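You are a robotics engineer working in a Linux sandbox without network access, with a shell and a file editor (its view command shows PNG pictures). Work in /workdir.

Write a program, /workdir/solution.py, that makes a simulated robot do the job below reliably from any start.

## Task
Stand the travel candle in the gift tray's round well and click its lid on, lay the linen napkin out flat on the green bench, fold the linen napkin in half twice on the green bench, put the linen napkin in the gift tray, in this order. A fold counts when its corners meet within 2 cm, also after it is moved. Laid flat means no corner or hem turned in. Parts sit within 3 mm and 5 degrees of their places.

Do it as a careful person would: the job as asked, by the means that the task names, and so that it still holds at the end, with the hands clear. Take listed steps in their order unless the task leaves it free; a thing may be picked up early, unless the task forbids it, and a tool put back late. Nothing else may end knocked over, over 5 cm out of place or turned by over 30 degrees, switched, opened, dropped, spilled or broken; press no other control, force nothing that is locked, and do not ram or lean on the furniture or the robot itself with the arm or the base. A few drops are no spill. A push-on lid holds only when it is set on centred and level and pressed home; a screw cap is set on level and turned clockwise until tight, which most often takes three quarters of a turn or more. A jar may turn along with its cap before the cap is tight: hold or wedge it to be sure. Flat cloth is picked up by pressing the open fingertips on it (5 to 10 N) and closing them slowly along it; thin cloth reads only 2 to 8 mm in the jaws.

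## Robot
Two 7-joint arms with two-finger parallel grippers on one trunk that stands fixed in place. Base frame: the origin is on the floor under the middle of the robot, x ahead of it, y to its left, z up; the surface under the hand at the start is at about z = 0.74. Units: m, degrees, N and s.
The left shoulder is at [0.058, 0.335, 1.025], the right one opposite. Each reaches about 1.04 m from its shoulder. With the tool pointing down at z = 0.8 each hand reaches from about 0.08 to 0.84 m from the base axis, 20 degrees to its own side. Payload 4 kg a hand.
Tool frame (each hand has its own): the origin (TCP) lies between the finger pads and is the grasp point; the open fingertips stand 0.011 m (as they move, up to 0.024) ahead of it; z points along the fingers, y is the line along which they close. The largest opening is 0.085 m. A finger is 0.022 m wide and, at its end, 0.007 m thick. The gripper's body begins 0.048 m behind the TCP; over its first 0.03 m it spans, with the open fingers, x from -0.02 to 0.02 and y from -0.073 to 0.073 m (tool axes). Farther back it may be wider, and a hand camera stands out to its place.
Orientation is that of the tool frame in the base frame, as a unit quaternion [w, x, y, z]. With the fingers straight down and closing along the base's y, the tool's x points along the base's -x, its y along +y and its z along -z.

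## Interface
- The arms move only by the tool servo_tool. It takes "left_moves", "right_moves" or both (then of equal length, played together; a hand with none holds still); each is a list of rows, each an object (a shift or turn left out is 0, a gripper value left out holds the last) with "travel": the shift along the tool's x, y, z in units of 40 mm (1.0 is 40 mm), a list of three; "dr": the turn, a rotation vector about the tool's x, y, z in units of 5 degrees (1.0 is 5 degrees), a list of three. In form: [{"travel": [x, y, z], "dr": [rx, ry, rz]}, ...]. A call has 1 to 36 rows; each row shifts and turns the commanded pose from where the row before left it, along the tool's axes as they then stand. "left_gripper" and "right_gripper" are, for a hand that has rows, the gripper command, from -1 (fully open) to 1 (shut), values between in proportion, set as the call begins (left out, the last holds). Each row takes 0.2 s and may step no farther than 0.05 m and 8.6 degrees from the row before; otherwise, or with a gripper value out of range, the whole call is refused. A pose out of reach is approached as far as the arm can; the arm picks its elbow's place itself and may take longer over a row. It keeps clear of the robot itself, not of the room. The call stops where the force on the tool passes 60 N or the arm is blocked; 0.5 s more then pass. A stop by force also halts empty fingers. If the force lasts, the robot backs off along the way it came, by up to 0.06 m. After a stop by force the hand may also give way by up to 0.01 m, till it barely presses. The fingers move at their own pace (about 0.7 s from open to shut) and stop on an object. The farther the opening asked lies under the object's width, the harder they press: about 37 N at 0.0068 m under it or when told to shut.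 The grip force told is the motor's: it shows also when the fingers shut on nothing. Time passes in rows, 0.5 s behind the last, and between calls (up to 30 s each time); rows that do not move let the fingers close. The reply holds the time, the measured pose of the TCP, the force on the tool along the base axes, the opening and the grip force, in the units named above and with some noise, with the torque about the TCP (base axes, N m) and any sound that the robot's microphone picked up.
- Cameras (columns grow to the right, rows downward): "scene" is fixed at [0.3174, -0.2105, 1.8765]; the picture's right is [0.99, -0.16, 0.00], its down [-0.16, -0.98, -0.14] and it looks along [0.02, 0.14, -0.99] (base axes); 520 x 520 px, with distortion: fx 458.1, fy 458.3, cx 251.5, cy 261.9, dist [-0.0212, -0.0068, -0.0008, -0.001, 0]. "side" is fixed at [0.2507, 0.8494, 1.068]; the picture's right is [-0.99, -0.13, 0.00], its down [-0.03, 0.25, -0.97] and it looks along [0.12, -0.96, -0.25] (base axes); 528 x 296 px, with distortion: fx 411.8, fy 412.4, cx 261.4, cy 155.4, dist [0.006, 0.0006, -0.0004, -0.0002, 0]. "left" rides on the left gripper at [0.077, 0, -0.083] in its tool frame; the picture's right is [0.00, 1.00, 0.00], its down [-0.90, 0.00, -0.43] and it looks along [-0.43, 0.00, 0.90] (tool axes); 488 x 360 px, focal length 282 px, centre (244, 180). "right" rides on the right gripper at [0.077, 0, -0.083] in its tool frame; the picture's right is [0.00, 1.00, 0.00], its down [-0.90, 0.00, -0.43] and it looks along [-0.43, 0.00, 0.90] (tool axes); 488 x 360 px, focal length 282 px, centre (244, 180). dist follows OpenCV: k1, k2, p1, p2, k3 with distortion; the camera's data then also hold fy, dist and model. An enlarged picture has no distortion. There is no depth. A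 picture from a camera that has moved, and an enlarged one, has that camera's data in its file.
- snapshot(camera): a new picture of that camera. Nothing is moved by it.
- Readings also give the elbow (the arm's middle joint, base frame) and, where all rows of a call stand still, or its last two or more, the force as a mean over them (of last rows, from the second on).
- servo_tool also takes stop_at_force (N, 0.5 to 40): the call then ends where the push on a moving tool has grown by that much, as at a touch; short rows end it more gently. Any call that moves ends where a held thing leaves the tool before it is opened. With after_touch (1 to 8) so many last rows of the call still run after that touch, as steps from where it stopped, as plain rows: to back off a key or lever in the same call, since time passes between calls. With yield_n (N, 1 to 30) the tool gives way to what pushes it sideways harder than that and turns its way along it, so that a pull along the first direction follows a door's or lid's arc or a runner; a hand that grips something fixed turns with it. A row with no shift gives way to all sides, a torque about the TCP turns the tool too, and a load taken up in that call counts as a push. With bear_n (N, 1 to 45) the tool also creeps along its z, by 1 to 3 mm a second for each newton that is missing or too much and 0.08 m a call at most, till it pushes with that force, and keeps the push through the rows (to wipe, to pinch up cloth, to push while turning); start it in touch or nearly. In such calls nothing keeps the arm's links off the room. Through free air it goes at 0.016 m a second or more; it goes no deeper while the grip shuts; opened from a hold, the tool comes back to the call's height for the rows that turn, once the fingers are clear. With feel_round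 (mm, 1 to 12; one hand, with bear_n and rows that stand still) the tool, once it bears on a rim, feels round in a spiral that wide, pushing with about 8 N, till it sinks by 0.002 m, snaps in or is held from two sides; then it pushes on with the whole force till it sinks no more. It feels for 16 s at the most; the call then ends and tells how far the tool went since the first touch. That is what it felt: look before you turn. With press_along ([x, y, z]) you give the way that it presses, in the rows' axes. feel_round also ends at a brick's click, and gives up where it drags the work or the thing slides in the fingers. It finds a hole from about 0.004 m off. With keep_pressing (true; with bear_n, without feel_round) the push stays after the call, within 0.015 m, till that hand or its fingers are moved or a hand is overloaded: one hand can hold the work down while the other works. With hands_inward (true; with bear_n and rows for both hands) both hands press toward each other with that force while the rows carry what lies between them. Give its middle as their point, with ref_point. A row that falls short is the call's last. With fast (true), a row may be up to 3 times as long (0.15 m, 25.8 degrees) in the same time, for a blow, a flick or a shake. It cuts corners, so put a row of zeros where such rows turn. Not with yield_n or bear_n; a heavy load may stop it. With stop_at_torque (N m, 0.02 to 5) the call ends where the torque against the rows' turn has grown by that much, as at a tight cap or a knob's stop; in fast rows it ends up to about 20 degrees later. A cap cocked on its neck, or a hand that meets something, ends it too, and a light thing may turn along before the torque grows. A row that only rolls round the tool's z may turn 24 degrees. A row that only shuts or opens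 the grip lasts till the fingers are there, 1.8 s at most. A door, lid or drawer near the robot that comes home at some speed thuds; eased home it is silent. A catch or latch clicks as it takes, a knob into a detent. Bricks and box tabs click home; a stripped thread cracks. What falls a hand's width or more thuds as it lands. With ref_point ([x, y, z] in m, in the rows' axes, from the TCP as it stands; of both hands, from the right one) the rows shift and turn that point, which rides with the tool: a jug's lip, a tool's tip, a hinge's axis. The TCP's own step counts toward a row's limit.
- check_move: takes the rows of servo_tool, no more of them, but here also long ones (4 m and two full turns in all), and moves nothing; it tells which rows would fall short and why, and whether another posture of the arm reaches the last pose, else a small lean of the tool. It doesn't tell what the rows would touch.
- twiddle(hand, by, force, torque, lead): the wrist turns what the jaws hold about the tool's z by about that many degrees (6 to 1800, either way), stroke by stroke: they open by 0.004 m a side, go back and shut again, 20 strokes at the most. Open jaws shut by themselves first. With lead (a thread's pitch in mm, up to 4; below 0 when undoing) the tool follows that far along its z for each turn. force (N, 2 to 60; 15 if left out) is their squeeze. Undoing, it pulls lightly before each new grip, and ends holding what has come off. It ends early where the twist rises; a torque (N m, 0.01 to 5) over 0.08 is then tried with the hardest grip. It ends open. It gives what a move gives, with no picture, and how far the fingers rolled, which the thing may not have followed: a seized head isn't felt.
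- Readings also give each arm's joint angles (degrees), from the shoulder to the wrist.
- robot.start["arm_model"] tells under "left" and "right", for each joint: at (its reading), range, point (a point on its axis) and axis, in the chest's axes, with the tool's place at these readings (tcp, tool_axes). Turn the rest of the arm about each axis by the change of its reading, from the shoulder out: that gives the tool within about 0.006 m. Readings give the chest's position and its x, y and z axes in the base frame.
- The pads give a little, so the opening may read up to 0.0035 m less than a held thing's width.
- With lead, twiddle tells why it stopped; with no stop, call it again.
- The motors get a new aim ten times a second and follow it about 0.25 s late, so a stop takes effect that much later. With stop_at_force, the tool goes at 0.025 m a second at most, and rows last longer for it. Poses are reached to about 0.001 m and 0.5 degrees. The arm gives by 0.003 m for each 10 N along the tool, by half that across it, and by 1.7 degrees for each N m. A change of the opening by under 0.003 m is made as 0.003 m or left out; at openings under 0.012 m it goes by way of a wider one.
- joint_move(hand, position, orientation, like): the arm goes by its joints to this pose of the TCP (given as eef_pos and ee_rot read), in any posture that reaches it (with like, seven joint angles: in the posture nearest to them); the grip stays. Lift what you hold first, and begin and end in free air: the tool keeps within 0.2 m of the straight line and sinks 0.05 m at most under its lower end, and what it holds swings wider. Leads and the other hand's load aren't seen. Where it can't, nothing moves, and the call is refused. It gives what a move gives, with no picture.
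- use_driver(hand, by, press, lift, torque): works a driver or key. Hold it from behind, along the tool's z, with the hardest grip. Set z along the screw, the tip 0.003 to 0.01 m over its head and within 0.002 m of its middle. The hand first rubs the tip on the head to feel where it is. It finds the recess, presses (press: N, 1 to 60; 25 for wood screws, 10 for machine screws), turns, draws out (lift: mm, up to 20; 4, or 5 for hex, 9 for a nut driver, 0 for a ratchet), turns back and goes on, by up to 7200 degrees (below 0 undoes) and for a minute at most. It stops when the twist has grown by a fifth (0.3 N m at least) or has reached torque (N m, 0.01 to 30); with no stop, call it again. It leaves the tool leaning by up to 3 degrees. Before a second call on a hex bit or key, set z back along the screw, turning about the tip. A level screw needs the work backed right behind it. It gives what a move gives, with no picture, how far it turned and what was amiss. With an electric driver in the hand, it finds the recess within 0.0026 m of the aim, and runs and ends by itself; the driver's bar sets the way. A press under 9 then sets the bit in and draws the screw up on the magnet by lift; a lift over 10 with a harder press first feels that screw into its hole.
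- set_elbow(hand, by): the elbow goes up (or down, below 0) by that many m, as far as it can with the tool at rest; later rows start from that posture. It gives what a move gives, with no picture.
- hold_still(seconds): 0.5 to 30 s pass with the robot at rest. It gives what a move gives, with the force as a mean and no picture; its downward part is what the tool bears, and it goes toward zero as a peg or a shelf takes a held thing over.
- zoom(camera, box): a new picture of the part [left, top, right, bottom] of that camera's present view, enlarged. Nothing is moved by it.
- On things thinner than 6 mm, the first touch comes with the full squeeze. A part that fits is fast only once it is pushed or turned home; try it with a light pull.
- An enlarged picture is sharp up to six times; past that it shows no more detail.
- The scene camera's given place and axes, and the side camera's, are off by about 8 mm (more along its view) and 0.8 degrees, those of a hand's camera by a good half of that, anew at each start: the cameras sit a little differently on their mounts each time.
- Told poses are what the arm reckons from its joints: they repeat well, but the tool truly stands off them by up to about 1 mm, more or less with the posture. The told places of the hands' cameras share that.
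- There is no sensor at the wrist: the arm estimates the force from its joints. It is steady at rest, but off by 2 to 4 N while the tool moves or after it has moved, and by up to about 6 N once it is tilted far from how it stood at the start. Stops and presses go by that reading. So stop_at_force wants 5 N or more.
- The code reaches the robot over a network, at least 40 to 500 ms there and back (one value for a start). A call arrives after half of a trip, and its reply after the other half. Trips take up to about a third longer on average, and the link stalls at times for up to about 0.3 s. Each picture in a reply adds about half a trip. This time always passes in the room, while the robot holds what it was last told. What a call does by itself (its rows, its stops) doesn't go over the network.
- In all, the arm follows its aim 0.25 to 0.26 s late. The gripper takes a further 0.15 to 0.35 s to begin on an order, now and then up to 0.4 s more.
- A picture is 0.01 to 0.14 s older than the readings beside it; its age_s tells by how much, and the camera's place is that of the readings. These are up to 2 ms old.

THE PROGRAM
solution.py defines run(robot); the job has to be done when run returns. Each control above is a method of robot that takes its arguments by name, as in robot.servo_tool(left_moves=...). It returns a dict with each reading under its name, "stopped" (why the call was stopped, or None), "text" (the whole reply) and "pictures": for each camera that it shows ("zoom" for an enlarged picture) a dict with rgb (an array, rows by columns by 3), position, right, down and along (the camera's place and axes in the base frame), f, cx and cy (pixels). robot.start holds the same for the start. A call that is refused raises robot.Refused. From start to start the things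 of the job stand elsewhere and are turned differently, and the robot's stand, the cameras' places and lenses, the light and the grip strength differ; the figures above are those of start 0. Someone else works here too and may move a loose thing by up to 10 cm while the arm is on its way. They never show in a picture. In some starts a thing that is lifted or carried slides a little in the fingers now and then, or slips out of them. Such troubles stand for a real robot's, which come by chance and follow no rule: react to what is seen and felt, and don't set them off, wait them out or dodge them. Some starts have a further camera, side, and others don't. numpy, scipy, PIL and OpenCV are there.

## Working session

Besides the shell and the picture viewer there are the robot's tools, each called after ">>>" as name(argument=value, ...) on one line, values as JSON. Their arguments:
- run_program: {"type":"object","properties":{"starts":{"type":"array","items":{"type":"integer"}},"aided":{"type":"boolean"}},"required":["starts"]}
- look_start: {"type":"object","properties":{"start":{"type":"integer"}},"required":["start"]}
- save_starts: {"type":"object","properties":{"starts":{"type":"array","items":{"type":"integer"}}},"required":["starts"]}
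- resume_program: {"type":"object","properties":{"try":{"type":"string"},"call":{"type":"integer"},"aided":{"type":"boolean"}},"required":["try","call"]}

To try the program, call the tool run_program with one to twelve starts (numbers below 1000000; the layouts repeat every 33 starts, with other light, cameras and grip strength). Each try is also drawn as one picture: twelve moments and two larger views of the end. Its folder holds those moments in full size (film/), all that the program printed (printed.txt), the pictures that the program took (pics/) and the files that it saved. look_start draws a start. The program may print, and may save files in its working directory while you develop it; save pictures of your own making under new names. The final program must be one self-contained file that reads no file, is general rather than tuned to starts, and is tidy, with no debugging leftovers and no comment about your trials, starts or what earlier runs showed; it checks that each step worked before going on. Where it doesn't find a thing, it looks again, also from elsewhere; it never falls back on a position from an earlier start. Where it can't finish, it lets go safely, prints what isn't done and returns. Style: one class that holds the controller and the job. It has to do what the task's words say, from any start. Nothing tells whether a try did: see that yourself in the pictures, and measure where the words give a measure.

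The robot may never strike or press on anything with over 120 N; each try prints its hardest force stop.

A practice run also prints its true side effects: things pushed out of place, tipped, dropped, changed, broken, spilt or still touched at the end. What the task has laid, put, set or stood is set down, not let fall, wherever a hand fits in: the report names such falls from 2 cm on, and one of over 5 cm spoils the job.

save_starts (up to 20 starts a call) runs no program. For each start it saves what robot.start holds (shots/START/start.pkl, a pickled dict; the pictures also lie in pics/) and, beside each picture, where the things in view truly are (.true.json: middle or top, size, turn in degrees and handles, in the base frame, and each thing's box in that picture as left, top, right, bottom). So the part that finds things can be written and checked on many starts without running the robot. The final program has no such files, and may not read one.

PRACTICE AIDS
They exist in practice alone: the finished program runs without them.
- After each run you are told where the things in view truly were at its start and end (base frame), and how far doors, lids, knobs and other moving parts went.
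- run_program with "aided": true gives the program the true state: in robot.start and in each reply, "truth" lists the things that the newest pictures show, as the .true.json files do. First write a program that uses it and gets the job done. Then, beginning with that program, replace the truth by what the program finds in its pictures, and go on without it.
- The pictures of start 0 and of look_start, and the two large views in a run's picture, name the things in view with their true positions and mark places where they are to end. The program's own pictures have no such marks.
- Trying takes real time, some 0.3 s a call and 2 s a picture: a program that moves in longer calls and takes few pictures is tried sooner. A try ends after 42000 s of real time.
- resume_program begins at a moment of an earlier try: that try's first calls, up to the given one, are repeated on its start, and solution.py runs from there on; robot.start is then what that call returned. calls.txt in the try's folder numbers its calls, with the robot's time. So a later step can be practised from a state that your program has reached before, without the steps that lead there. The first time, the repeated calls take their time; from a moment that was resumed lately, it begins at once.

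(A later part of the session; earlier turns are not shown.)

```bash
cd /workdir && ls && cat build.sh && wc -l src/*.py && cat src/a_head.py
```

```text
an1.py
an2.py
an3.py
an4.py
an5.py
an6.py
an7.py
an8.py
an9.py
build.sh
cal005.pkl
ch.py
cl.sh
cv.py
ds
ds.py
f3.py
fake.py
h.py
heaps.py
lg.sh
lib.py
mont.py
mv.py
old
pics
pl.py
pn.py
rl.py
runs
shots
sm.sh
sn.py
solution.py
src
st.py
start0
state.py
t1.py
t2.py
tr.py
v
#!/bin/bash
# build.sh [extra...] : development build
cd /workdir; cat src/a_head.py src/b_see.py $(ls src/c_cloth.py 2>/dev/null) src/d_job.py $(ls src/e_job.py 2>/dev/null) ${1:-src/x_run.py} src/dev.py > solution.py; python -c "import ast;ast.parse(open('solution.py').read())"
   157 src/a_head.py
   230 src/b_see.py
   152 src/c_cloth.py
   302 src/d_job.py
    70 src/dev.py
   440 src/e_job.py
   127 src/x_cloth1.py
   143 src/x_cloth2.py
   113 src/x_cloth3.py
    90 src/x_cloth4.py
    95 src/x_cloth5.py
    25 src/x_cloth6.py
    22 src/x_cloth7.py
    32 src/x_e1.py
    28 src/x_exp.py
    11 src/x_run.py
     3 src/x_state.py
  2040 total
"""Packs the gift tray: candle into its well, lid clicked on, napkin spread, folded twice and laid in.

Everything is found with the two hand cameras. A pose is the 6-vector (x, y, z, yaw, lean x, lean y):
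at yaw 0 the fingers point down and close along the base's y, with the camera on the robot's side.
"""
import contextlib
import itertools
import math

import cv2
import numpy as np
from scipy.ndimage import gaussian_filter1d, minimum_filter1d
from scipy.optimize import least_squares
from scipy.spatial import cKDTree
from scipy.spatial.transform import Rotation

HANDS = ('left', 'right')
SIDE = {'left': 1, 'right': -1}
SHOULDER = {'left': np.array([0.058, 0.335, 1.025]), 'right': np.array([0.058, -0.335, 1.025])}
UPPER_ARM, FOREARM, WRIST_TO_TCP = 0.421, 0.314, 0.309
WRIST_NEAREST, WRIST_FARTHEST = 0.25, 0.71
FINGERS_DOWN = np.diag([-1.0, 1.0, -1.0])
WIDEST, PINCH, BITE = 0.085, 0.046, 0.03
# Balls that cover fingers, knuckles, camera and wrist: x, y, z in the tool's axes, and the radius.
HAND_BALLS = np.array([[0, 0.025, 0, 0.02], [0, -0.025, 0, 0.02], [0, 0.047, -0.06, 0.025], [0, -0.047, -0.06, 0.025],
                       [0.08, 0.035, -0.1, 0.028], [0.08, -0.035, -0.1, 0.028], [0, 0, -0.11, 0.045],
                       [0, 0, -0.17, 0.047], [0, 0, -0.24, 0.05], [0, 0, -WRIST_TO_TCP, 0.062]])

BENCH = 0.74
MARGIN = 0.01
FREE_AIR = 0.89
CELL = 0.002
NAPKIN_SIDE = 0.338
WHOLE_HEM = 0.145
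# What the outline of the napkin may lack in size and in fullness when it lies flat, folded once and folded twice.
SHORTFALL, HOLLOW = (0.006, 0.012, 0.018), (0.013, 0.016, 0.018)
TRAY_SIZE = np.array([0.294, 0.222])
TRAY_TOP, TRAY_FLOOR = 0.764, 0.745
WELL_OFFSET, COMPARTMENT_OFFSET, COMPARTMENT_SIDE = 0.111, -0.033, 0.21
# Round things. radius, far_drop, contrast: the edge that the camera follows; bias: how much too far away
# shading makes it look. width, height: the size. tips: how high over its foot the fingertips take it.
# seat: what it goes on or into. floor, rim, over: the height of its foot when it is seated, when it is
# caught on the seat's rim, and when it is carried over the seat.
ROUND = {
    'candle': {'radius': 0.023, 'far_drop': 0.005, 'contrast': 0.4, 'bias': 0.0008, 'width': 0.049, 'height': 0.040,
               'tips': 0.0225, 'seat': 'well', 'floor': 0.748, 'rim': TRAY_TOP, 'over': 0.78},
    'lid': {'radius': 0.0257, 'far_drop': 0.0, 'contrast': 0.4, 'bias': -0.0004, 'width': 0.054, 'height': 0.012,
            'tips': 0.0015, 'seat': 'candle', 'floor': 0.778, 'rim': 0.788, 'over': 0.805},
    'well': {'radius': 0.026, 'far_drop': 0.0, 'contrast': 0.25, 'bias': -0.001},
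}


# ---------------------------------------------------------------------------------- geometry

def length(v):
    return float(np.linalg.norm(v))


def unit(v):
    return np.asarray(v, float) / max(length(v), 1e-9)


def heading(v):
    return math.degrees(math.atan2(v[1], v[0]))


def wrap(angle):
    return (angle + 180) % 360 - 180


def toward(angle):
    return np.array([math.cos(math.radians(angle)), math.sin(math.radians(angle))])


def turned(v, angle):
    return length(v) * toward(heading(v) + angle)


def pose(xy, z, yaw, lean=(0.0, 0.0)):
    return np.array([xy[0], xy[1], z, yaw, lean[0], lean[1]], float)


def shifted(p, xy=(0.0, 0.0), z=0.0):
    return p + pose(xy, z, 0)


def axes(p):
    """The tool's axes at a pose, as columns."""
    lean = Rotation.from_rotvec([p[5], -p[4], 0.0], degrees=True)
    return (lean * Rotation.from_euler('z', p[3], degrees=True)).as_matrix() @ FINGERS_DOWN


def reaching(hand, xy, z, yaw, way=None, lean=(0.0, 0.0)):
    """The pose at this place, leaning (outward, or along the way) no more than the arm needs to get there."""
    out = np.append(xy[:2], z) - SHOULDER[hand]
    steps = np.array(sorted(range(-20, 71), key=abs))[:, None]
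    leans = lean + steps * (unit(out[:2]) if way is None else math.copysign(1, way @ out[:2]) * way)
    tilt = np.radians(np.linalg.norm(leans, axis=1, keepdims=True))
    fingers = np.hstack([np.radians(leans) * np.sinc(tilt / np.pi), -np.cos(tilt)])
    wrist = np.linalg.norm(out - WRIST_TO_TCP * fingers, axis=1)
    fits = (wrist > WRIST_NEAREST) & (wrist < WRIST_FARTHEST)
    return pose(xy, z, yaw, leans[fits.argmax() if fits.any() else -1])


def lifted(hand, p):
    return p if p[2] >= FREE_AIR else reaching(hand, p, FREE_AIR, p[3])


def elbow_up(hand, p):
    """Joint angles near those of the posture with the elbow up and a little out."""
    azimuth = SIDE[hand] * heading(p[:2] - SHOULDER[hand][:2])
    return [-azimuth - 20, 35, -30, 85, 20, 65, wrap(azimuth - SIDE[hand] * p[3] + 180)]


def arm_balls(hand, p):
    """Balls that cover the hand and the forearm at a pose, with the elbow up."""
    centres = p[:3] + HAND_BALLS[:, :3] @ axes(p).T
    arm = centres[-1] - SHOULDER[hand]
    along = (length(arm) ** 2 + UPPER_ARM ** 2 - FOREARM ** 2) / (2 * length(arm))
    up = unit([0, 0, 1] - unit(arm)[2] * unit(arm)) * math.sqrt(max(UPPER_ARM ** 2 - along ** 2, 0))
    forearm = np.linspace(SHOULDER[hand] + along * unit(arm) + up, centres[-1], 4, endpoint=False)
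    return np.column_stack([np.vstack([centres, forearm]), np.append(HAND_BALLS[:, 3], [0.06] * 4)])


def gap(balls, others):
    return (np.linalg.norm(balls[:, None, :3] - others[:, :3], axis=2) - balls[:, 3:] - others[:, 3]).min()


def tip_ahead(width):
    """How far the fingertips stand ahead of the TCP at an opening."""
    return float(np.interp(width, [0.0, 0.03, 0.05, 0.06, WIDEST], [0.0245, 0.0235, 0.0205, 0.0185, 0.011]))


def touching(hand, xy, yaw, height=0.0, lean=(0.0, 0.0)):
    """The pose that puts the shut fingertips at this height over a point of the bench."""
    p = reaching(hand, xy, BENCH + height + tip_ahead(0), yaw, lean=lean)
    tips = axes(p)[:, 2] * tip_ahead(0)
    return pose(xy - tips[:2], BENCH + height - tips[2] + 0.011 * abs(axes(p)[2, 0]), yaw, p[4:])


def pinching(hand, xy, yaw, opening, lean=(0.0, 0.0)):
    """The pose from which both open fingertips, level with each other, come down round a point of the bench."""
    p = reaching(hand, xy, BENCH + tip_ahead(opening), yaw, toward(yaw), lean)
    tool = axes(p)
    tips = tool[:, 2] * (tip_ahead(opening) + 0.006) - 0.011 * np.clip(tool[2, 0] / 0.08, -1, 1) * tool[:, 0]
    return pose(xy - tips[:2], BENCH - tips[2], yaw, p[4:])


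def grid(low, high, cell, z):
    x, y = np.meshgrid(np.arange(low[0], high[0], cell), np.arange(low[1], high[1], cell), indexing='ij')
    return np.stack([x, y, np.full_like(x, z)], -1)


def grid_around(middle, span, cell, z):
    return grid(np.asarray(middle[:2]) - span, np.asarray(middle[:2]) + span + cell / 2, cell, z)
```

```bash
cd /workdir && cat src/e_job.py
```

```text
    # ------------------------------------------------------------------- handling the cloth

    def tips(self, hand):
        """The middle of the fingertips, with its height counted from the bench."""
        p = self.at(hand)
        return p[:3] + axes(p)[:, 2] * tip_ahead(self.width(hand)) - [0, 0, BENCH]

    def has_cloth(self, hand):
        return 0.0005 < self.width(hand) < 0.02

    def park(self, hand):
        self.go({hand: pose((0.36, SIDE[hand] * 0.42), 1.0, SIDE[hand] * 200)})

    def off_tray(self, points):
        """How far points of the bench lie from the tray."""
        local = (points[..., :2] - self.tray) @ np.array([self.tray_axis, turned(self.tray_axis, 90)]).T
        return (np.abs(local) - TRAY_SIZE / 2).max(-1)

    def compartment(self):
        return self.tray + COMPARTMENT_OFFSET * self.tray_axis

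    def workplace(self):
        """The middle of the place for the spread napkin: beside the tray, where both hands reach."""
        return np.array([max(self.front + 0.205, 0.525), max(self.tray[1] + TRAY_SIZE[1] / 2 + 0.225, 0.0)])

    def see_napkin(self):
        """The napkin on the bench, seen from two sides."""
        def find(views, middle, span, cell):
            points = grid_around(middle, span, cell, BENCH + 0.002)
            return find_napkin(views, points, self.off_tray(points) > 0.012)

        for _ in range(5):
            middle = self.napkin
            both = {h: reaching(h, middle + [0, SIDE[h] * 0.13], 1.06, SIDE[h] * 265) for h in HANDS}
            if length(middle - SHOULDER['right'][:2]) < 0.78 and middle[1] < 0.22 and self.try_go(both, WIDEST):
                views = [self.look(hand) for hand in HANDS]
            else:
                views = []
                self.park('right')
                for aside in (0.1, -0.1):
                    self.go({'left': reaching('left', middle + [-0.03, aside], 1.07, 180, lean=(10, 0))}, WIDEST)
                    views.append(self.look('left'))
            note('SEE')
            found = find(views, middle, 0.4, 0.0015) or self.survey(lambda view: find([view], view['at'], 0.6, CELL))
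            if found is None:
                break
            self.napkin = frame(found['outline']).mean(0)
            if length(self.napkin - middle) < (0.15 if found['whole'] else 0.03):
                self.report('STATE', found['outline'])
                return found
        raise RuntimeError('the napkin is not found')

    def pinch(self, grips, opening=PINCH, force=8):
        """Pinches up the cloth from each hand's pose, and tells whether every hand has it; else lets it go."""
        if self.try_go({hand: shifted(p, z=0.04) for hand, p in grips.items()}, opening):
            self.move({hand: shifted(p, z=0.006) for hand, p in grips.items()}, 0.02)
            self.move(grips, 0.006)
            self.hold(grips, 6, bear_n=force)
            self.hold(grips, 2, bear_n=force, width=0)
            self.hold(grips)
            note('W', *(self.width(h) for h in grips))
            if all(self.has_cloth(hand) for hand in grips):
                return True
        note('EMPTY')
        self.release(grips, opening)
        return False

    def release(self, hands, opening=PINCH):
        self.hold(hands, width=opening)
        self.move({hand: lifted(hand, self.at(hand)) for hand in hands})

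    def stroke(self, shifts, **options):
        """Shifts the hands over the bench while their fingertips press on it."""
        self.move({hand: shifted(self.at(hand), xy) for hand, xy in shifts.items()}, 0.006, rows=4, bear_n=6, **options)

    def stance(self, hands):
        """How the cloth is held: x, y and height of the middle between the hands, the heading of the line from
        the right hand to the left (a single hand's yaw), and half their distance."""
        first, last = self.tips(hands[0]), self.tips(hands[-1])
        angle = 90 + wrap(heading(first - last) - 90) if len(hands) > 1 else self.at(hands[0])[3]
        return np.array([*(first + last) / 2, angle, length((first - last)[:2]) / 2])

    def sweep(self, hands, stances, step=0.03, **options):
        """Takes the hands that hold the cloth through the stances, and tells whether they all still have it."""
        stances = [self.stance(hands), *map(np.array, stances)]
        steps = np.vstack([np.linspace(a, b, 7)[1:] for a, b in zip(stances, stances[1:])])
        paths = {}
        for hand in hands:
            side, yaw = SIDE[hand], self.at(hand)[3]
            yaws = side * np.clip(side * (yaw + steps[:, 3] - stances[0][3]), min(side * yaw, 50), max(side * yaw, 290))
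            splays = np.interp(steps[:, 4], [0.08, 0.11], [10, 0]) * (len(hands) - 1)
            paths[hand] = [touching(hand, s[:2] + side * s[4] * toward(s[3]), yaw, s[2],
                                    [np.interp(s[0], [0.12, 0.31], [-35, 0]), 0] - side * splay * toward(s[3]))
                           for s, yaw, splay in zip(steps, yaws, splays)]
        self.move(paths, step, **options)
        return all(self.has_cloth(hand) for hand in hands)

    # ------------------------------------------------------------------ spreading the napkin

    def pinches(self, hand, outline, point, angle, opening):
        """The ways to pinch near a point of the outline, as (cost, pose); angle is the yaw that suits best."""
        ways = []
        for turn in np.arange(0, 180, 22.5):
            spot, off = pinch_spot(outline, point, toward(angle + turn + 90), opening)
            for yaw in angle + turn + np.arange(-540, 361, 180):
                p = pinching(hand, spot, yaw, opening)
                later = SIDE[hand] * (yaw + 90 - angle)
                if 30 < SIDE[hand] * yaw < 295 and length(p[4:]) < 45 and self.off_tray(spot) > opening / 2 + 0.02:
                    ways.append((off + 0.025 * abs(math.sin(math.radians(turn))) + length(p[4:]) / 2500
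                                 + max(abs(later - 170) - 120, 0) / 2000, p))
        return ways

    def choose_grips(self, napkin, opening, missed):
        """The poses for the next pinch; the way along x that lays the napkin down without turning it over, or 0
        for a heap; and whether both hands take the edge that trailed last."""
        outline = napkin['outline']
        trailing = (outline[:, 0] * self.laid).max() - outline[:, 0] * self.laid
        pairs = [(score - 0.5 * sum(length(v['at'] - m) < 0.06 for v in (a, b) for m in missed), a, b)
                 for score, a, b in ranked_pairs(napkin, trailing, self.weights)]
        pairs = sorted(pairs, key=lambda pair: -pair[0])[:10]
        best, choice = pairs[0][0] - 2.2 if pairs else 0, None
        for score, a, b in pairs:
            for ends, way in (((a, b), -1), ((b, a), 1)):
                angle = 90 + wrap(heading(ends[0]['at'] - ends[1]['at']) - 90)
                merit = score - (abs(angle - 90) / 170) ** 2
                if abs(angle - 90) > 105 or merit - 0.7 < best:
                    continue
                ways = [[(cost, p, arm_balls(h, p)) for cost, p in self.pinches(h, outline, v['at'], angle, opening)]
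                        for h, v in zip(HANDS, ends)]
                for (cost, p, balls), (other_cost, q, others) in itertools.product(*ways):
                    worth = merit - 10 * (cost + other_cost)
                    if worth > best and length((p - q)[:2]) > 0.145 and gap(balls, others) > 0.012:
                        best, choice = worth, ({'left': p, 'right': q}, way if area(outline) > 0.05 else 0,
                                               trailing[[a['index'], b['index']]].min() > 0.12)
        note('CHOICE', pairs[0][0] if pairs else 0, best, choice and choice[1:])
        if choice:
            return choice
        single = [(cost - 0.05 * v['square'] + 0.05 * sum(length(v['at'] - m) < 0.06 for m in missed), hand, p)
                  for v in vertices(outline) for hand in HANDS
                  for cost, p in self.pinches(hand, outline, v['at'], 90, opening)]
        if not single:
            raise RuntimeError('the napkin lies out of reach')
        _, hand, p = min(single, key=lambda way: way[0])
        return {hand: p}, 0, False

    def trail_out(self, hands, way):
        """Lifts the pinched napkin, stretches it between the hands and lays it down by drawing it along x.

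        Gives half the distance between the hands, or None where a hand loses the cloth.
        """
        (x, y), now = self.workplace(), self.stance(hands)
        angle, half = 90 if len(hands) > 1 else now[3], max(now[4] - 0.006, 0)
        near, rise = max(x - 0.26, 0.28), 0.16 if self.off_tray(now) > 0 else 0.38
        if not self.sweep(hands, [(*now[:2], rise, now[3], half), (x + 0.04 if way < 0 else near, y, 0.38, angle, half)], 0.04):
            return None
        if len(hands) > 1:
            now = self.stance(hands)
            if not self.sweep(hands, [(*now[:4], 0.24)], 0.002 if now[4] > 0.12 else 0.003, stop_at_force=5):
                return None
            half = self.stance(hands)[4] - 0.003
            note('half', half)
        y += max(half - 0.165, 0)
        neat = way and half < 0.175
        way, height = way if neat else 1, 0.325 if neat and half > WHOLE_HEM else 0.41
        end = x + (0.14 * way + 0.02 if neat else 0.2 if len(hands) > 1 else 0.25)
        start = end + 0.39 if way < 0 else near
        path = [(start, height), (start + 0.12 * way, min(height - 0.04, 0.33)), (end - 0.02 * way, 0.033), (end + 0.01 * way, 0.025)]
        path = [(at, y, z, angle, half) for at, z in path]
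        if not (self.sweep(hands, path[:1], 0.035) and self.sweep(hands, path[1:])):
            return None
        self.sweep(hands, [(end, y, 0.002 if neat else 0.012, angle, half)], 0.006)
        if neat:
            self.hold(hands, 4, bear_n=6)
            self.stroke(dict.fromkeys(hands, (0.012 * way, 0)), width=PINCH)
            self.stroke({hand: (0.018 * way, SIDE[hand] * 0.004) for hand in hands})
        self.held = [self.tips(hand)[:2] - [0.02 * way, 0] for hand in hands]
        self.release(hands)
        self.napkin, self.laid = np.array([x + 0.02 + 0.02 * way, y]), way
        return half

    def lay_anew(self, hands, way):
        """Lays the pinched napkin out, with one hand if the other loses it; gives half the hands' distance."""
        hands = list(hands)
        while hands:
            half = self.trail_out(hands, way if len(hands) > 1 else 0)
            if half is not None:
                return half
            note('LOST')
            for hand in [h for h in hands if not self.has_cloth(h)]:
                hands.remove(hand)
                self.release([hand])
                self.park(hand)
        self.laid = 0
        return 0

    def draw(self, outline, way):
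        """Draws the napkin a little along x by two corners, which rolls out what is tucked under behind."""
        box = frame(outline)
        corners = box[[0, 1]] if way < 0 else box[[3, 2]]
        spots = [pinch_spot(outline, c + 0.033 * unit(box.mean(0) - c), toward(0), 0.008)[0] for c in corners]
        shift = np.clip(self.front + 0.022 - outline[:, 0].min(), 0.06 * way, 0.06 if way > 0 else -0.012)
        ends = {hand: touching(hand, spot + [max(shift, 0), 0], SIDE[hand] * 265, 0.004) for hand, spot in zip(HANDS, spots)}
        self.go({hand: shifted(p, (-max(shift, 0), 0), 0.03) for hand, p in ends.items()}, 0)
        self.move({hand: shifted(p, (-max(shift, 0), 0)) for hand, p in ends.items()}, 0.009)
        self.hold(HANDS, 6, bear_n=6)
        self.stroke({hand: (shift, SIDE[hand] * 0.004) for hand in HANDS})
        self.move({hand: lifted(hand, self.at(hand)) for hand in HANDS})
        self.napkin, self.laid = box.mean(0) + [shift, 0], way

    def iron(self, outline):
        """Strokes outward just over the places where the square is not full, which turns back what stands up."""
        middle = frame(outline).mean(0)
        for rim, edge in sorted(flaws(outline), key=lambda flaw: flaw[0][1]):
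            hand = HANDS[int(rim[1] < min(middle[1], 0.15))]
            other, out = HANDS[hand == 'left'], unit(rim - edge)
            start, end = 2 * edge - rim - 0.018 * out, rim - 0.011 * out
            if self.off_tray(end) < 0.02:
                continue
            if SIDE[other] * (self.at(other)[1] - middle[1]) < 0.28:
                self.move({other: [lifted(other, self.at(other)),
                                   reaching(other, (0.45, middle[1] + SIDE[other] * 0.3), 1.0, self.at(other)[3])]})
            path = [touching(hand, xy, SIDE[hand] * 265, z) for xy, z in ((start, 0.035), (start, 0.005), (end, 0.005))]
            note('IRON', hand, length(rim - edge))
            self.move({hand: [pose(self.at(hand), max(self.at(hand)[2], path[0][2]), path[0][3], self.at(hand)[4:]), path[0]]}, width=0)
            self.move({hand: path[1:]}, 0.009)
            self.hold([hand], 4, bear_n=5)
            self.move({hand: shifted(self.at(hand), z=0.04)})

    def spread_napkin(self, napkin):
        """Works the napkin open till it lies as a square, and gives it as it is then seen."""
        missed, touches, before, flipped = [], 0, 0, False
        while self.now['time_s'] < PATIENCE:
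            outline = napkin['outline']
            short, long = sides(frame(outline))
            if is_folded(outline, 0) and hollow(outline) < (0.008, 0.0095, 0.013)[touches]:
                return napkin
            if touches == 2 and self.now['time_s'] > 560 and short > 0.325 and hollow(outline) < 0.03:
                return napkin
            nearly = short > 0.275 and long > 0.325 and area(outline) > 0.93 * short * long
            if nearly and touches == 0:
                note('DRAW', -(self.laid or 1))
                self.draw(outline, -(self.laid or 1))
                touches = 1
            elif nearly and touches == 1:
                self.iron(outline)
                touches = 2
            else:
                opening = PINCH + 0.008 * min(len(missed), 2)
                if area(outline) < 0.075 and self.weights == (0, 0):
                    self.weights = (2, 5)
                stalled = self.held if not nearly and abs(area(outline) - before) < 0.004 else []
                grips, way, trailed = self.choose_grips(napkin, opening, missed + 2 * stalled)
                flipped = nearly and not flipped
                note('FLIP' if flipped else 'LAY', len(stalled))
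                for hand in set(HANDS) - set(grips):
                    self.park(hand)
                if self.pinch(grips, opening):
                    missed, half = [], self.lay_anew(grips, -way if flipped else way)
                    self.weights = (0, 0) if way and half > WHOLE_HEM else (-4, 5) if way and trailed else (2, 5)
                    touches, before = 0, area(outline)
                else:
                    missed, touches = missed + [p[:2] for p in grips.values()], 0
            napkin = self.see_napkin()
        raise RuntimeError('the napkin does not come to lie flat')

    # --------------------------------------------------------------- folding and packing it

    def yaw_for(self, hand, angle):
        """The yaw, angle or its opposite, that has the camera outward or ahead."""
        return min(angle + np.arange(-540, 541, 180), key=lambda yaw: abs(SIDE[hand] * yaw - 210))

    def lay_over_edge(self, floor):
        """Lifts the pinched middle line till both halves hang free, and draws them onto the bench over its front
        edge, so that no hem can turn under."""
        now, edge, y = self.stance(HANDS), self.front - MARGIN, max(self.workplace()[1], 0.02)
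        back, half = min(0.06, edge - 0.15), now[4] - 0.002
        path = [(edge + ahead, y, z, 90, half) for ahead, z in (
            (-back, 0.18), (-back / 2, 0.1), (0.06, 0.075), (0.195, 0.02), (0.22, floor))]
        done = self.sweep(HANDS, [(*now[:2], 0.18, now[3], half)], 0.025)
        self.peek('lifted')
        done = done and self.sweep(HANDS, path[:1], 0.025)
        self.peek('beyond')
        done = done and self.sweep(HANDS, path[1:3], 0.015)
        self.peek('edge')
        done = done and self.sweep(HANDS, path[3:], 0.02)
        if not done:
            self.lay_anew(HANDS, 0)
            return
        self.release(HANDS)
        self.napkin = np.array([edge + 0.15, y])

    def peek(self, tag):
        note('PEEK', tag, *(self.width(h) for h in HANDS))
        for hand in HANDS:
            self.look(hand)

    def fold_once(self, outline):
        box = frame(outline)
        ends = [box[[0, 3]].mean(0), box[[1, 2]].mean(0)]
        across = heading(ends[0] - ends[1])
        if self.pinch({hand: pinching(hand, end - SIDE[hand] * 0.012 * toward(across), self.yaw_for(hand, across), PINCH)
                       for hand, end in zip(HANDS, ends)}):
            self.lay_over_edge(0.004)

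    def fold_again(self, outline):
        """Pinches both layers at the middles of the crease and of the hems, and folds."""
        box = frame(outline)
        crease, hem = (outline[np.linalg.norm(outline - box[k].mean(0), axis=1).argmin()] for k in ([2, 3], [0, 1]))
        out = turned(unit(box[0] + box[3] - box[1] - box[2]), -90)
        crease, hem = (box.mean(0) + (end - box.mean(0)) @ out * out for end in (crease, hem))
        crease = hem + out * min(length(crease - hem), 0.169)
        (crease_in, crease_lean), (hem_in, hem_lean), force = self.double
        grips = {'left': pinching('left', crease - crease_in * out, heading(out) + 180, PINCH, -crease_lean * out),
                 'right': pinching('right', hem + hem_in * out, heading(out) - 180, PINCH, hem_lean * out)}
        if self.pinch(grips, force=force):
            self.lay_over_edge(0.007)

    def scoop(self, edge, out, yaw):
        """One finger holds the folded napkin down while the other pushes its crease up against it."""
        opening = BITE + 0.009
        p = pinching('right', edge + (opening / 2 - BITE) * out, yaw, opening, -3.5 * out)
        self.go({'right': shifted(p, z=0.04)}, opening)
        self.move({'right': shifted(p, z=0.012)}, 0.02)
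        self.move({'right': shifted(p, z=0.002)}, 0.005)
        self.hold(['right'], 7, bear_n=8)
        start = self.at('right')
        for width in [*np.arange(opening - 0.008, 0.014, -0.007), 0]:
            xy = start[:2] - (opening - max(width, 0.008)) / 2 * out
            self.move({'right': shifted(self.at('right'), xy - self.at('right')[:2])}, rows=2, bear_n=8, width=width)
        self.hold(['right'])
        self.look('right')
        note('W scoop', self.width('right'))
        return self.width('right') > 0.0025

    def unscoop(self, out):
        """Sets the scooped crease down and lets it go, with the inner finger staying where it is."""
        self.hold(['right'], 5, bear_n=5)
        for width in np.linspace(self.width('right'), 0.024, 3)[1:]:
            self.move({'right': shifted(self.at('right'), (width - self.width('right')) / 2 * out)}, rows=2, bear_n=5, width=width)
        self.look('right')
        self.move({'right': lifted('right', self.at('right'))})

    def look_into_tray(self, middle):
        self.go({'right': reaching('right', middle - [0.03, 0], 1.0, -180, lean=(10, 0))}, WIDEST)
        return self.look('right')

    def unfold(self, outline, floor=BENCH):
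        """Pinches the top layer of the folded napkin at the corner where the hems meet, and lays it out anew."""
        corner, out = frame(outline)[2], toward(-45)
        spot = pinch_spot(outline, corner - 0.04 * out, out, PINCH)[0]
        self.park('left')
        if self.pinch({'right': shifted(pinching('right', spot, -135, PINCH), z=floor - BENCH + 0.002)}):
            self.lay_anew(['right'], 0)
            return True
        return False

    def put_in_tray(self, outline):
        """Draws the folded napkin by its crease over the rim into the tray; tells whether it then lies there neatly."""
        self.park('left')
        self.locate_tray()
        middle, way = self.compartment(), turned(self.tray_axis, 90)
        way, box = -np.sign(way[1]) * way, frame(outline)
        empty = self.look_into_tray(middle)
        out = turned(unit(box[3] - box[2]), -90)
        edge = outline[np.linalg.norm(outline - box[2:].mean(0), axis=1).argmin()]
        turn, yaw, ahead = wrap(heading(way) - heading(out)), heading(out) - 90, NAPKIN_SIDE / 4 - BITE + 0.004
        if not self.scoop(edge, out, yaw):
            self.unscoop(out)
            return False
        centre, gate = box.mean(0), middle - 0.19 * way
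        bend = centre + out * cross(gate - centre, way) / cross(out, way)
        path = [(*((1 - t) ** 2 * centre + 2 * t * (1 - t) * bend + t ** 2 * gate + (ahead + 0.01) * turned(out, turn * min(1.3 * t, 1))),
                 min(0.02 + 0.1 * t, 0.055), yaw + turn * min(1.3 * t, 1), 0) for t in np.linspace(0.1, 1, 10)]
        path += [(*(middle + s * way), z, yaw + turn, 0)
                 for s, z in ((-0.06, 0.055), (0, 0.028), (ahead - 0.01, 0.014), (ahead, 0.013))]
        for part in (path[:10], path[10:]):
            held = self.sweep(['right'], part, 0.015)
            self.look('right')
            if not held:
                break
        if held:
            self.unscoop(way)
        else:
            self.release(['right'])
        self.napkin = (centre + self.tips('right')[:2]) / 2
        for again in range(4):
            outline = find_newcomer(empty, self.look_into_tray(middle), grid_around(middle, 0.16, 0.001, TRAY_FLOOR + 0.005))
            if outline is None:
                break
            local = (outline - middle) @ np.array([way, self.tray_axis]).T
            good = np.abs(local).max() < COMPARTMENT_SIDE / 2 and is_folded(outline, 2)
            self.report('TRAY', outline, good, np.abs(local).max(0), middle)
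            if good and not again and not self.repeat or self.now['time_s'] > PATIENCE - 200:
                return True
            if self.unfold(outline[np.abs(local).max(1) < 0.1], TRAY_FLOOR):
                break
        return False

    def pack_napkin(self):
        """Spreads the napkin, folds it twice and puts it in the tray; whatever comes out untidy is done anew."""
        self.napkin, folds = self.workplace() + [0.1, 0.3], 0
        while self.now['time_s'] < PATIENCE + 200:
            napkin = self.see_napkin()
            done = next((n for n in (folds, folds - 1) if n > 0 and is_folded(napkin['outline'], n)), 0)
            if folds and np.abs(sides(frame(napkin['outline'])) - NAPKIN_SIDE / np.array([2, folds])).max() < 0.035:
                note('LOOSE', done)
                done = folds
            note('FOLDS', done)
            if folds and not done and not self.laid:
                if self.now['time_s'] > PATIENCE - 200:
                    return
                self.unfold(napkin['outline'])
                napkin = self.see_napkin()
            folds = done
            if folds == 0:
                napkin = self.spread_napkin(napkin)
                note('FLAT ')
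            self.laid, self.weights = 0, (2, 5)
            if folds < 2:
                (self.fold_again if folds else self.fold_once)(napkin['outline'])
                folds += 1
            elif self.put_in_tray(napkin['outline']):
                return
        raise RuntimeError('the napkin does not come to lie neatly folded in the tray')

    def report(self, tag, outline, *more):
        t = self.robot.thing('linen napkin')
        c = np.array(t['own_corners']) if t else np.zeros((4, 3))
        g = [length(c[i] - c[j]) for i, j in itertools.combinations(range(4), 2)]
        note(tag, np.round(sides(frame(outline)) * 1e3).astype(int), 'h%.0f' % (hollow(outline) * 1e3), 'a%.3f' % area(outline),
             t and t['lies_open'], t and 'top%.0f' % (t['top_z'] * 1e3 - 740),
             np.array([v * 1e3 for v in g if v < 0.15 and t and t['lies_open'] < 0.56]).round().astype(int), *more[:2])
        if tag == 'TRAY':
            view = self.look('right')
            for box in (frame(outline), more[2] + [[0.11, 0.11], [0.03, 0.03]]):
                uv = project(view, np.column_stack([box, np.full(len(box), 0.75)]))
                lo, hi = np.clip(uv.min(0) - 8, 0, None), np.minimum(uv.max(0) + 8, (488, 360))
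                with contextlib.suppress(self.robot.Refused):
                    self.robot.zoom(camera='right', box=[int(v) for v in (*lo, *hi)])
```

```bash
cd /workdir && cat src/d_job.py
```

```text
# ---------------------------------------------------------------------- controller and job

class GiftPacker:
    """Moves the two arms and does the job step by step; a step that can't be done raises RuntimeError."""

    def __init__(self, robot):
        self.robot, self.now = robot, robot.start
        self.mat = dict.fromkeys(HANDS)
        self.mount = dict.fromkeys(HANDS, np.zeros(6))
        self.front = self.well = self.tray = self.tray_axis = self.napkin = None
        self.laid, self.weights, self.held = 0, (2, 5), []
        self.clicked = False

    # ------------------------------------------------------------------------------ moving

    def at(self, hand):
        """The hand's measured pose."""
        position, (w, x, y, z) = self.now[hand + '_eef_pos'], self.now[hand + '_ee_rot']
        tool = Rotation.from_quat([x, y, z, w]).as_matrix()
        lean = unit(tool[:2, 2]) * math.degrees(math.atan2(length(tool[:2, 2]), -tool[2, 2]))
        yaw = -heading((axes(pose(position, 0, 0, lean)).T @ tool)[:2, 0])
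        wound = heading(position - SHOULDER[hand]) + SIDE[hand] * (180 - self.now[hand + '_joint angles'][6])
        return pose(position, position[2], wound + wrap(yaw - wound), lean)

    def width(self, hand):
        return self.now[hand + '_width']

    def is_at(self, hand, p):
        miss = self.at(hand) - p
        return length(miss[:3]) < 0.004 and abs(wrap(miss[3])) + length(miss[4:]) < 4

    def move(self, paths, step=0.048, turn=8.3, width=None, rows=1, **options):
        """Takes the hands together through their waypoints, and tells what stopped them, if anything."""
        ways = [np.vstack([self.at(hand), path]) for hand, path in paths.items()]
        ways = np.array([np.pad(w, ((0, max(map(len, ways)) - len(w)), (0, 0)), 'edge') for w in ways])
        legs = np.diff(ways, axis=1)
        need = np.maximum(np.linalg.norm(legs[..., :3], axis=2) / step,
                          (np.abs(legs[..., 3]) + np.linalg.norm(legs[..., 4:], axis=2)) / turn).max(0)
        knots = np.append(0, np.cumsum(need + 1e-6))
        count, moves = max(rows, math.ceil(knots[-1] - 1e-3)), {}
        for hand, way in zip(paths, ways):
            way = np.column_stack([np.interp(np.linspace(0, knots[-1], count + 1), knots, c) for c in way.T])
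            moves[hand] = [{'travel': (axes(a).T @ (b - a)[:3] / 0.04).tolist(),
                            'dr': (Rotation.from_matrix(axes(a).T @ axes(b)).as_rotvec(degrees=True) / 5).tolist()}
                           for a, b in zip(way, way[1:])]
            if width is not None:
                options[hand + '_gripper'] = float(np.clip(1 - 2 * width / WIDEST, -1, 1))
        for k in range(0, count, 36):
            self.now = self.robot.servo_tool(**{h + '_moves': m[k:k + 36] for h, m in moves.items()}, **options)
            self.clicked |= 'snap' in self.now['text'] or 'click' in self.now['text']
            if self.now['stopped']:
                return self.now['stopped']
        return None

    def hold(self, hands, rows=1, **options):
        return self.move({hand: self.at(hand) for hand in hands}, rows=rows, **options)

    def try_go(self, targets, width=None):
        """Takes empty hands to their poses, a long way through free air; tells whether they got there."""
        far = [h for h, p in targets.items() if length((p - self.at(h))[:2]) > 0.07 or abs((p - self.at(h))[3]) > 30]
        low = [h for h in far if self.at(h)[2] < FREE_AIR - 0.01]
        if low:
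            self.move({hand: lifted(hand, self.at(hand)) for hand in low})
        for hand in far:
            p = lifted(hand, targets[hand])
            x, y, z, w = Rotation.from_matrix(axes(p)).as_quat()
            with contextlib.suppress(self.robot.Refused):
                self.now = self.robot.joint_move(hand=hand, position=p[:3].tolist(), orientation=[w, x, y, z],
                                                 like=elbow_up(hand, p))
        if not all(self.is_at(h, p) and (width is None or abs(self.width(h) - width) < 0.003) for h, p in targets.items()):
            self.move({h: [lifted(h, p) if h in far else p, p] for h, p in targets.items()}, width=width)
        return all(self.is_at(hand, p) for hand, p in targets.items())

    def go(self, targets, width=None):
        if not (self.try_go(targets, width) or self.try_go(targets, width)):
            raise RuntimeError(f'the {" or ".join(targets)} hand does not get where it should')

    # ----------------------------------------------------------------------------- looking

    def look(self, hand):
        picture = self.robot.snapshot(camera=hand)['pictures'][hand]
        view = remount(make_view(picture, hand, self.mat[hand]), self.mount[hand])
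        self.mat[hand] = view['mat']
        return view

    def calibrate(self):
        """Finds the bench's front edge and how the cameras sit on the hands, from views of the mat."""
        self.go({hand: pose((0.36, SIDE[hand] * 0.22), 1.1, SIDE[hand] * 10) for hand in reversed(HANDS)}, WIDEST)
        views = [self.look(hand) for hand in HANDS]
        x = min(find_front(views) + 0.2, 0.58)
        for yaw, z in ((190, 0.92), (100, 0.92), (10, 0.9), (10, 1.0)):
            self.go({hand: pose((x, SIDE[hand] * 0.23), z, SIDE[hand] * yaw) for hand in HANDS}, WIDEST)
            views += [self.look(hand) for hand in HANDS]
        self.mount = mount_errors(views)
        self.front = find_front([remount(view, self.mount[view['hand']]) for view in views])

    def survey(self, finder):
        """Looks over the bench from one place after another till finder, given a view, finds something."""
        for ahead, aside, z in ((0.05, 0.25, 1.1), (0.0, 0.4, 1.05), (0.15, 0.15, 1.05), (0.2, 0.35, 1.0)):
            self.go({h: reaching(h, (max(self.front + ahead, 0.3), SIDE[h] * min(aside, 0.3 + 0.1 * SIDE[h])), z, SIDE[h] * 15)
                     for h in HANDS}, WIDEST)
            for hand in HANDS:
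                found = finder(self.look(hand))
                if found is not None:
                    return found
        return None

    def inspect(self, hand, kind, guess, yaw):
        """Looks closely at a round thing from just above, and gives the middle of its top or None."""
        target = reaching(hand, guess[:2] + 0.05 * toward(yaw), max(guess[2] + 0.07, 0.845), yaw)
        self.go({hand: target}, 0.076)
        return spot_round(self.look(hand), kind, guess, 0.014)

    def locate_tray(self):
        """Finds the tray's well and compartment."""
        middle = self.tray
        for z in (1.1, 1.12, 1.15, 1.08):
            if middle is None:
                middle = self.survey(lambda view: find_tray(view)[0] if view['hand'] == 'right' else None)
            if middle is None:
                break
            self.go({'right': reaching('right', middle + [0, 0.015], z, -90)})
            view = self.look('right')
            middle, axis = find_tray(view)
            if axis is None:
                continue
            if self.tray_axis is None:
                self.tray_axis = max(axis, -axis, key=lambda way: fit_round(
                    view, 'well', np.append(middle + WELL_OFFSET * way, TRAY_TOP), 0.012)[1])
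            self.tray_axis = axis * np.sign(self.tray_axis @ axis)
            self.tray, self.well = middle, middle + WELL_OFFSET * self.tray_axis
            return
        raise RuntimeError('the gift tray is not found')

    # ---------------------------------------------------------------------- candle and lid

    def room_map(self, view):
        """Points of the bench and how far each lies from the nearest thing on it that the view shows."""
        points = grid((self.front, -0.7), (self.front + 0.6, 0.75), 2 * CELL, BENCH + 0.01)
        return points[..., :2], depth(~shrink(bench_map([view], points)[1], 1)) * 2 * CELL

    def roomy_yaw(self, hand, top, view):
        """The yaw at which the open fingers have most room beside a part."""
        points, room = self.room_map(view)

        def cost(turn):
            fingers = [top[:2] + reach * toward(SIDE[hand] * turn + 90) for reach in (-0.06, 0.06)]
            free = min(0.02, *(room.flat[np.linalg.norm(points - f, axis=2).argmin()] for f in fingers))
            uneven = abs(axes(reaching(hand, top, BENCH + 0.025, SIDE[hand] * turn))[2, 1])
            return turn / 8000 + uneven / 2 - free

        return SIDE[hand] * min(range(20, 171, 15), key=cost)

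    def relay_spot(self, view):
        """A bare place near the bench's front that both hands reach."""
        points, room = self.room_map(view)
        far = np.max([np.linalg.norm(points - SHOULDER[hand][:2], axis=2) for hand in HANDS], 0)
        inside = np.minimum(points[..., 0] - self.front, points[..., 1] - self.well[1] - TRAY_SIZE[1] / 2)
        score = np.minimum(np.minimum(room, inside), 0.09) - 0.1 * far - (far > 0.65)
        return points.reshape(-1, 2)[score.argmax()]

    def route(self, start, end, view):
        """Points of a short way over the bench from start to end that keeps off what lies between."""
        points, room = self.room_map(view)
        room[np.linalg.norm(points - start, axis=2) < 0.05] = 1
        room[points[..., 1] < self.well[1] + TRAY_SIZE[1]] = 1

        def cost(way):
            cells = np.clip((way - points[0, 0]) / (2 * CELL), 0, np.array(room.shape) - 1).astype(int)
            crowded = np.clip(0.05 - room[tuple(cells.T)], 0, None)
            return np.linalg.norm(np.diff(way, axis=0), axis=1) @ (1 + 200 * crowded[1:])

        low, high = np.minimum(start, end), np.maximum(start, end) + 0.02
        vias = [(start + end) / 2, *grid((self.front + 0.03, low[1]), high, 0.02, 0)[..., :2].reshape(-1, 2)]
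        return min((np.vstack([np.linspace(start, via, 25), np.linspace(via, end, 25)]) for via in vias), key=cost)

    def holds(self, hand, kind):
        return abs(self.width(hand) - ROUND[kind]['width']) < 0.004 and self.now[hand + '_grasp_force'] > 5

    def let_go(self, hand):
        for _ in range(2):
            if self.width(hand) < 0.07:
                self.hold([hand], width=0.076)
        self.move({hand: lifted(hand, self.at(hand))})

    def pick(self, hand, kind, guess, yaw):
        """Grips the candle or lid by its sides, and gives the middle of its top in the tool's axes, or None."""
        shape = ROUND[kind]
        top = self.inspect(hand, kind, guess, yaw)
        if top is None:
            return None
        grip = reaching(hand, top, top[2] - shape['height'] + shape['tips'] + tip_ahead(shape['width']), yaw)
        self.move({hand: shifted(grip, z=top[2] + 0.035 - grip[2])})
        self.move({hand: grip}, 0.005, stop_at_force=12)
        between = spot_round(self.look(hand), kind, top, 0.008)
        if self.is_at(hand, grip) and between is not None and length(between - top) < 0.005:
            self.hold([hand], width=shape['width'] - 0.008)
            if self.holds(hand, kind):
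                return axes(grip).T @ (top - self.at(hand)[:3]) * [1, 0, 1]
        self.let_go(hand)
        return None

    def carry(self, hand, kind, held, way, yaw):
        """Carries the held part low along the way, and higher near the well; tells whether it got there."""
        here, lift = self.at(hand), held[2] + ROUND[kind]['height']
        feet = np.interp(np.linalg.norm(way - self.well, axis=1), [0.08, 0.14], [ROUND[kind]['over'], TRAY_TOP + 0.008])
        path = [pose(xy, foot + lift, turn, turned(here[4:], turn - here[3]))
                for xy, foot, turn in zip(way, feet, np.interp(range(len(way)), [10, 40], [here[3], yaw]))]
        self.move({hand: path}, 0.035)
        return self.holds(hand, kind) and self.is_at(hand, path[-1])

    def set_down(self, hand, kind, held, xy, floor, rim):
        """Lowers the held part onto the floor at xy; where it lands on a rim instead, feels round for the way in."""
        p, tool = self.at(hand), axes(self.at(hand))
        seen = fit_round(self.look(hand), kind, p[:3] + tool @ held, 0.012, [tool[:, 2], np.zeros(3)])[0]
        slid = (seen - p[:3]) @ tool[:, 2] - held[2]
        foot = tool @ (held + [0, 0, slid if 0.0045 < abs(slid) < 0.011 else 0]) - [0, 0, ROUND[kind]['height']]
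        down = pose(xy - foot[:2], floor - foot[2], p[3], p[4:])
        misses = grid_around((0, 0), 0.006, 0.0003, 0)[..., :2]
        belief = np.exp(-(misses ** 2).sum(-1) / (2 * 0.0015 ** 2))
        for _ in range(12):
            aim = shifted(down, misses.reshape(-1, 2)[blur(belief, 3).argmax()])
            over = shifted(aim, z=rim - floor + 0.006)
            self.move({hand: [pose(self.at(hand), max(over[2], self.at(hand)[2]), p[3], p[4:]),
                              pose(over, max(over[2], self.at(hand)[2]), p[3], p[4:]), over]}, 0.02, rows=2)
            self.move({hand: shifted(aim, z=-0.008)}, 0.002, stop_at_force=6)
            if not self.holds(hand, kind):
                return False
            if rim == floor or self.at(hand)[2] - down[2] < (rim - floor) / 2:
                return True
            belief[np.linalg.norm(misses - (self.at(hand) - down)[:2], axis=-1) < 0.0012] *= 0.1
        return False

    def transfer(self, hand, kind, top, view, to_well):
        """Takes the candle or lid from where it is to the well, or to a place where the right hand gets it."""
        shape, yaw = ROUND[kind], SIDE[hand] * 70
        held = self.pick(hand, kind, top, self.roomy_yaw(hand, top, view))
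        if held is None:
            return False
        if to_well and self.carry(hand, kind, held, self.route(top[:2], self.well + 0.06 * toward(yaw), view), yaw):
            self.move({hand: shifted(self.at(hand), z=max(0.0, 0.835 - self.at(hand)[2]))})
            seat = spot_round(self.look(hand), shape['seat'], np.append(self.well, shape['rim']), 0.012)
            if seat is not None:
                self.well = seat[:2]
                if self.set_down(hand, kind, held, self.well, shape['floor'], shape['rim']):
                    self.let_go(hand)
                    return True
        if self.holds(hand, kind):
            spot = self.relay_spot(view)
            self.carry(hand, kind, held, self.route(self.at(hand)[:2], spot, view), yaw)
            if self.holds(hand, kind):
                self.set_down(hand, kind, held, self.at(hand)[:2], BENCH, BENCH)
        self.let_go(hand)
        return False

    def bring(self, kind):
        """Finds the candle or lid and sets it in its place at the well, by way of the left hand if need be."""
        def finder(view):
            top = find_round(view, kind)
            return None if top is None else (top, view)

        for _ in range(8):
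            found = self.survey(finder)
            if found is None:
                break
            top, view = found
            if length((top - SHOULDER['right'])[:2]) > 0.66:
                self.transfer('left', kind, top, view, False)
                continue
            self.go({'left': pose((0.3, 0.5), 1.05, 40)})
            if not self.transfer('right', kind, top, view, True):
                self.locate_tray()
                continue
            top = self.inspect('right', kind, np.append(self.well, ROUND[kind]['floor'] + ROUND[kind]['height']), -70)
            note(kind, 'at', top, 'well', self.well)
            if top is not None and length(top[:2] - self.well) < 0.005:
                self.well = top[:2] if kind == 'candle' else self.well
                return
            if top is not None:
                self.transfer('right', kind, top, view, False)
        raise RuntimeError(f'the {kind} does not get to its place')

    def stand_candle(self):
        self.bring('candle')

    def close_candle(self):
        self.clicked = False
        self.bring('lid')
        seated = pose(self.well, ROUND['lid']['floor'] + ROUND['lid']['height'] + tip_ahead(0), -70)
        self.go({'right': shifted(seated, z=0.025)}, 0)
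        self.hold(['right'], width=0)
        for deeper in (0.0, 0.0015, 0.003):
            self.move({'right': shifted(seated, z=-0.005)}, 0.003, stop_at_force=8)
            self.hold(['right'], 8, bear_n=45)
            if deeper and not self.clicked:
                self.move({'right': shifted(self.at('right'), z=-deeper)}, rows=3)
            home = self.clicked or deeper == 0.003 and self.at('right')[2] < seated[2]
            self.move({'right': shifted(seated, z=0.03)})
            if home:
                return
        raise RuntimeError('the lid does not click on')
```

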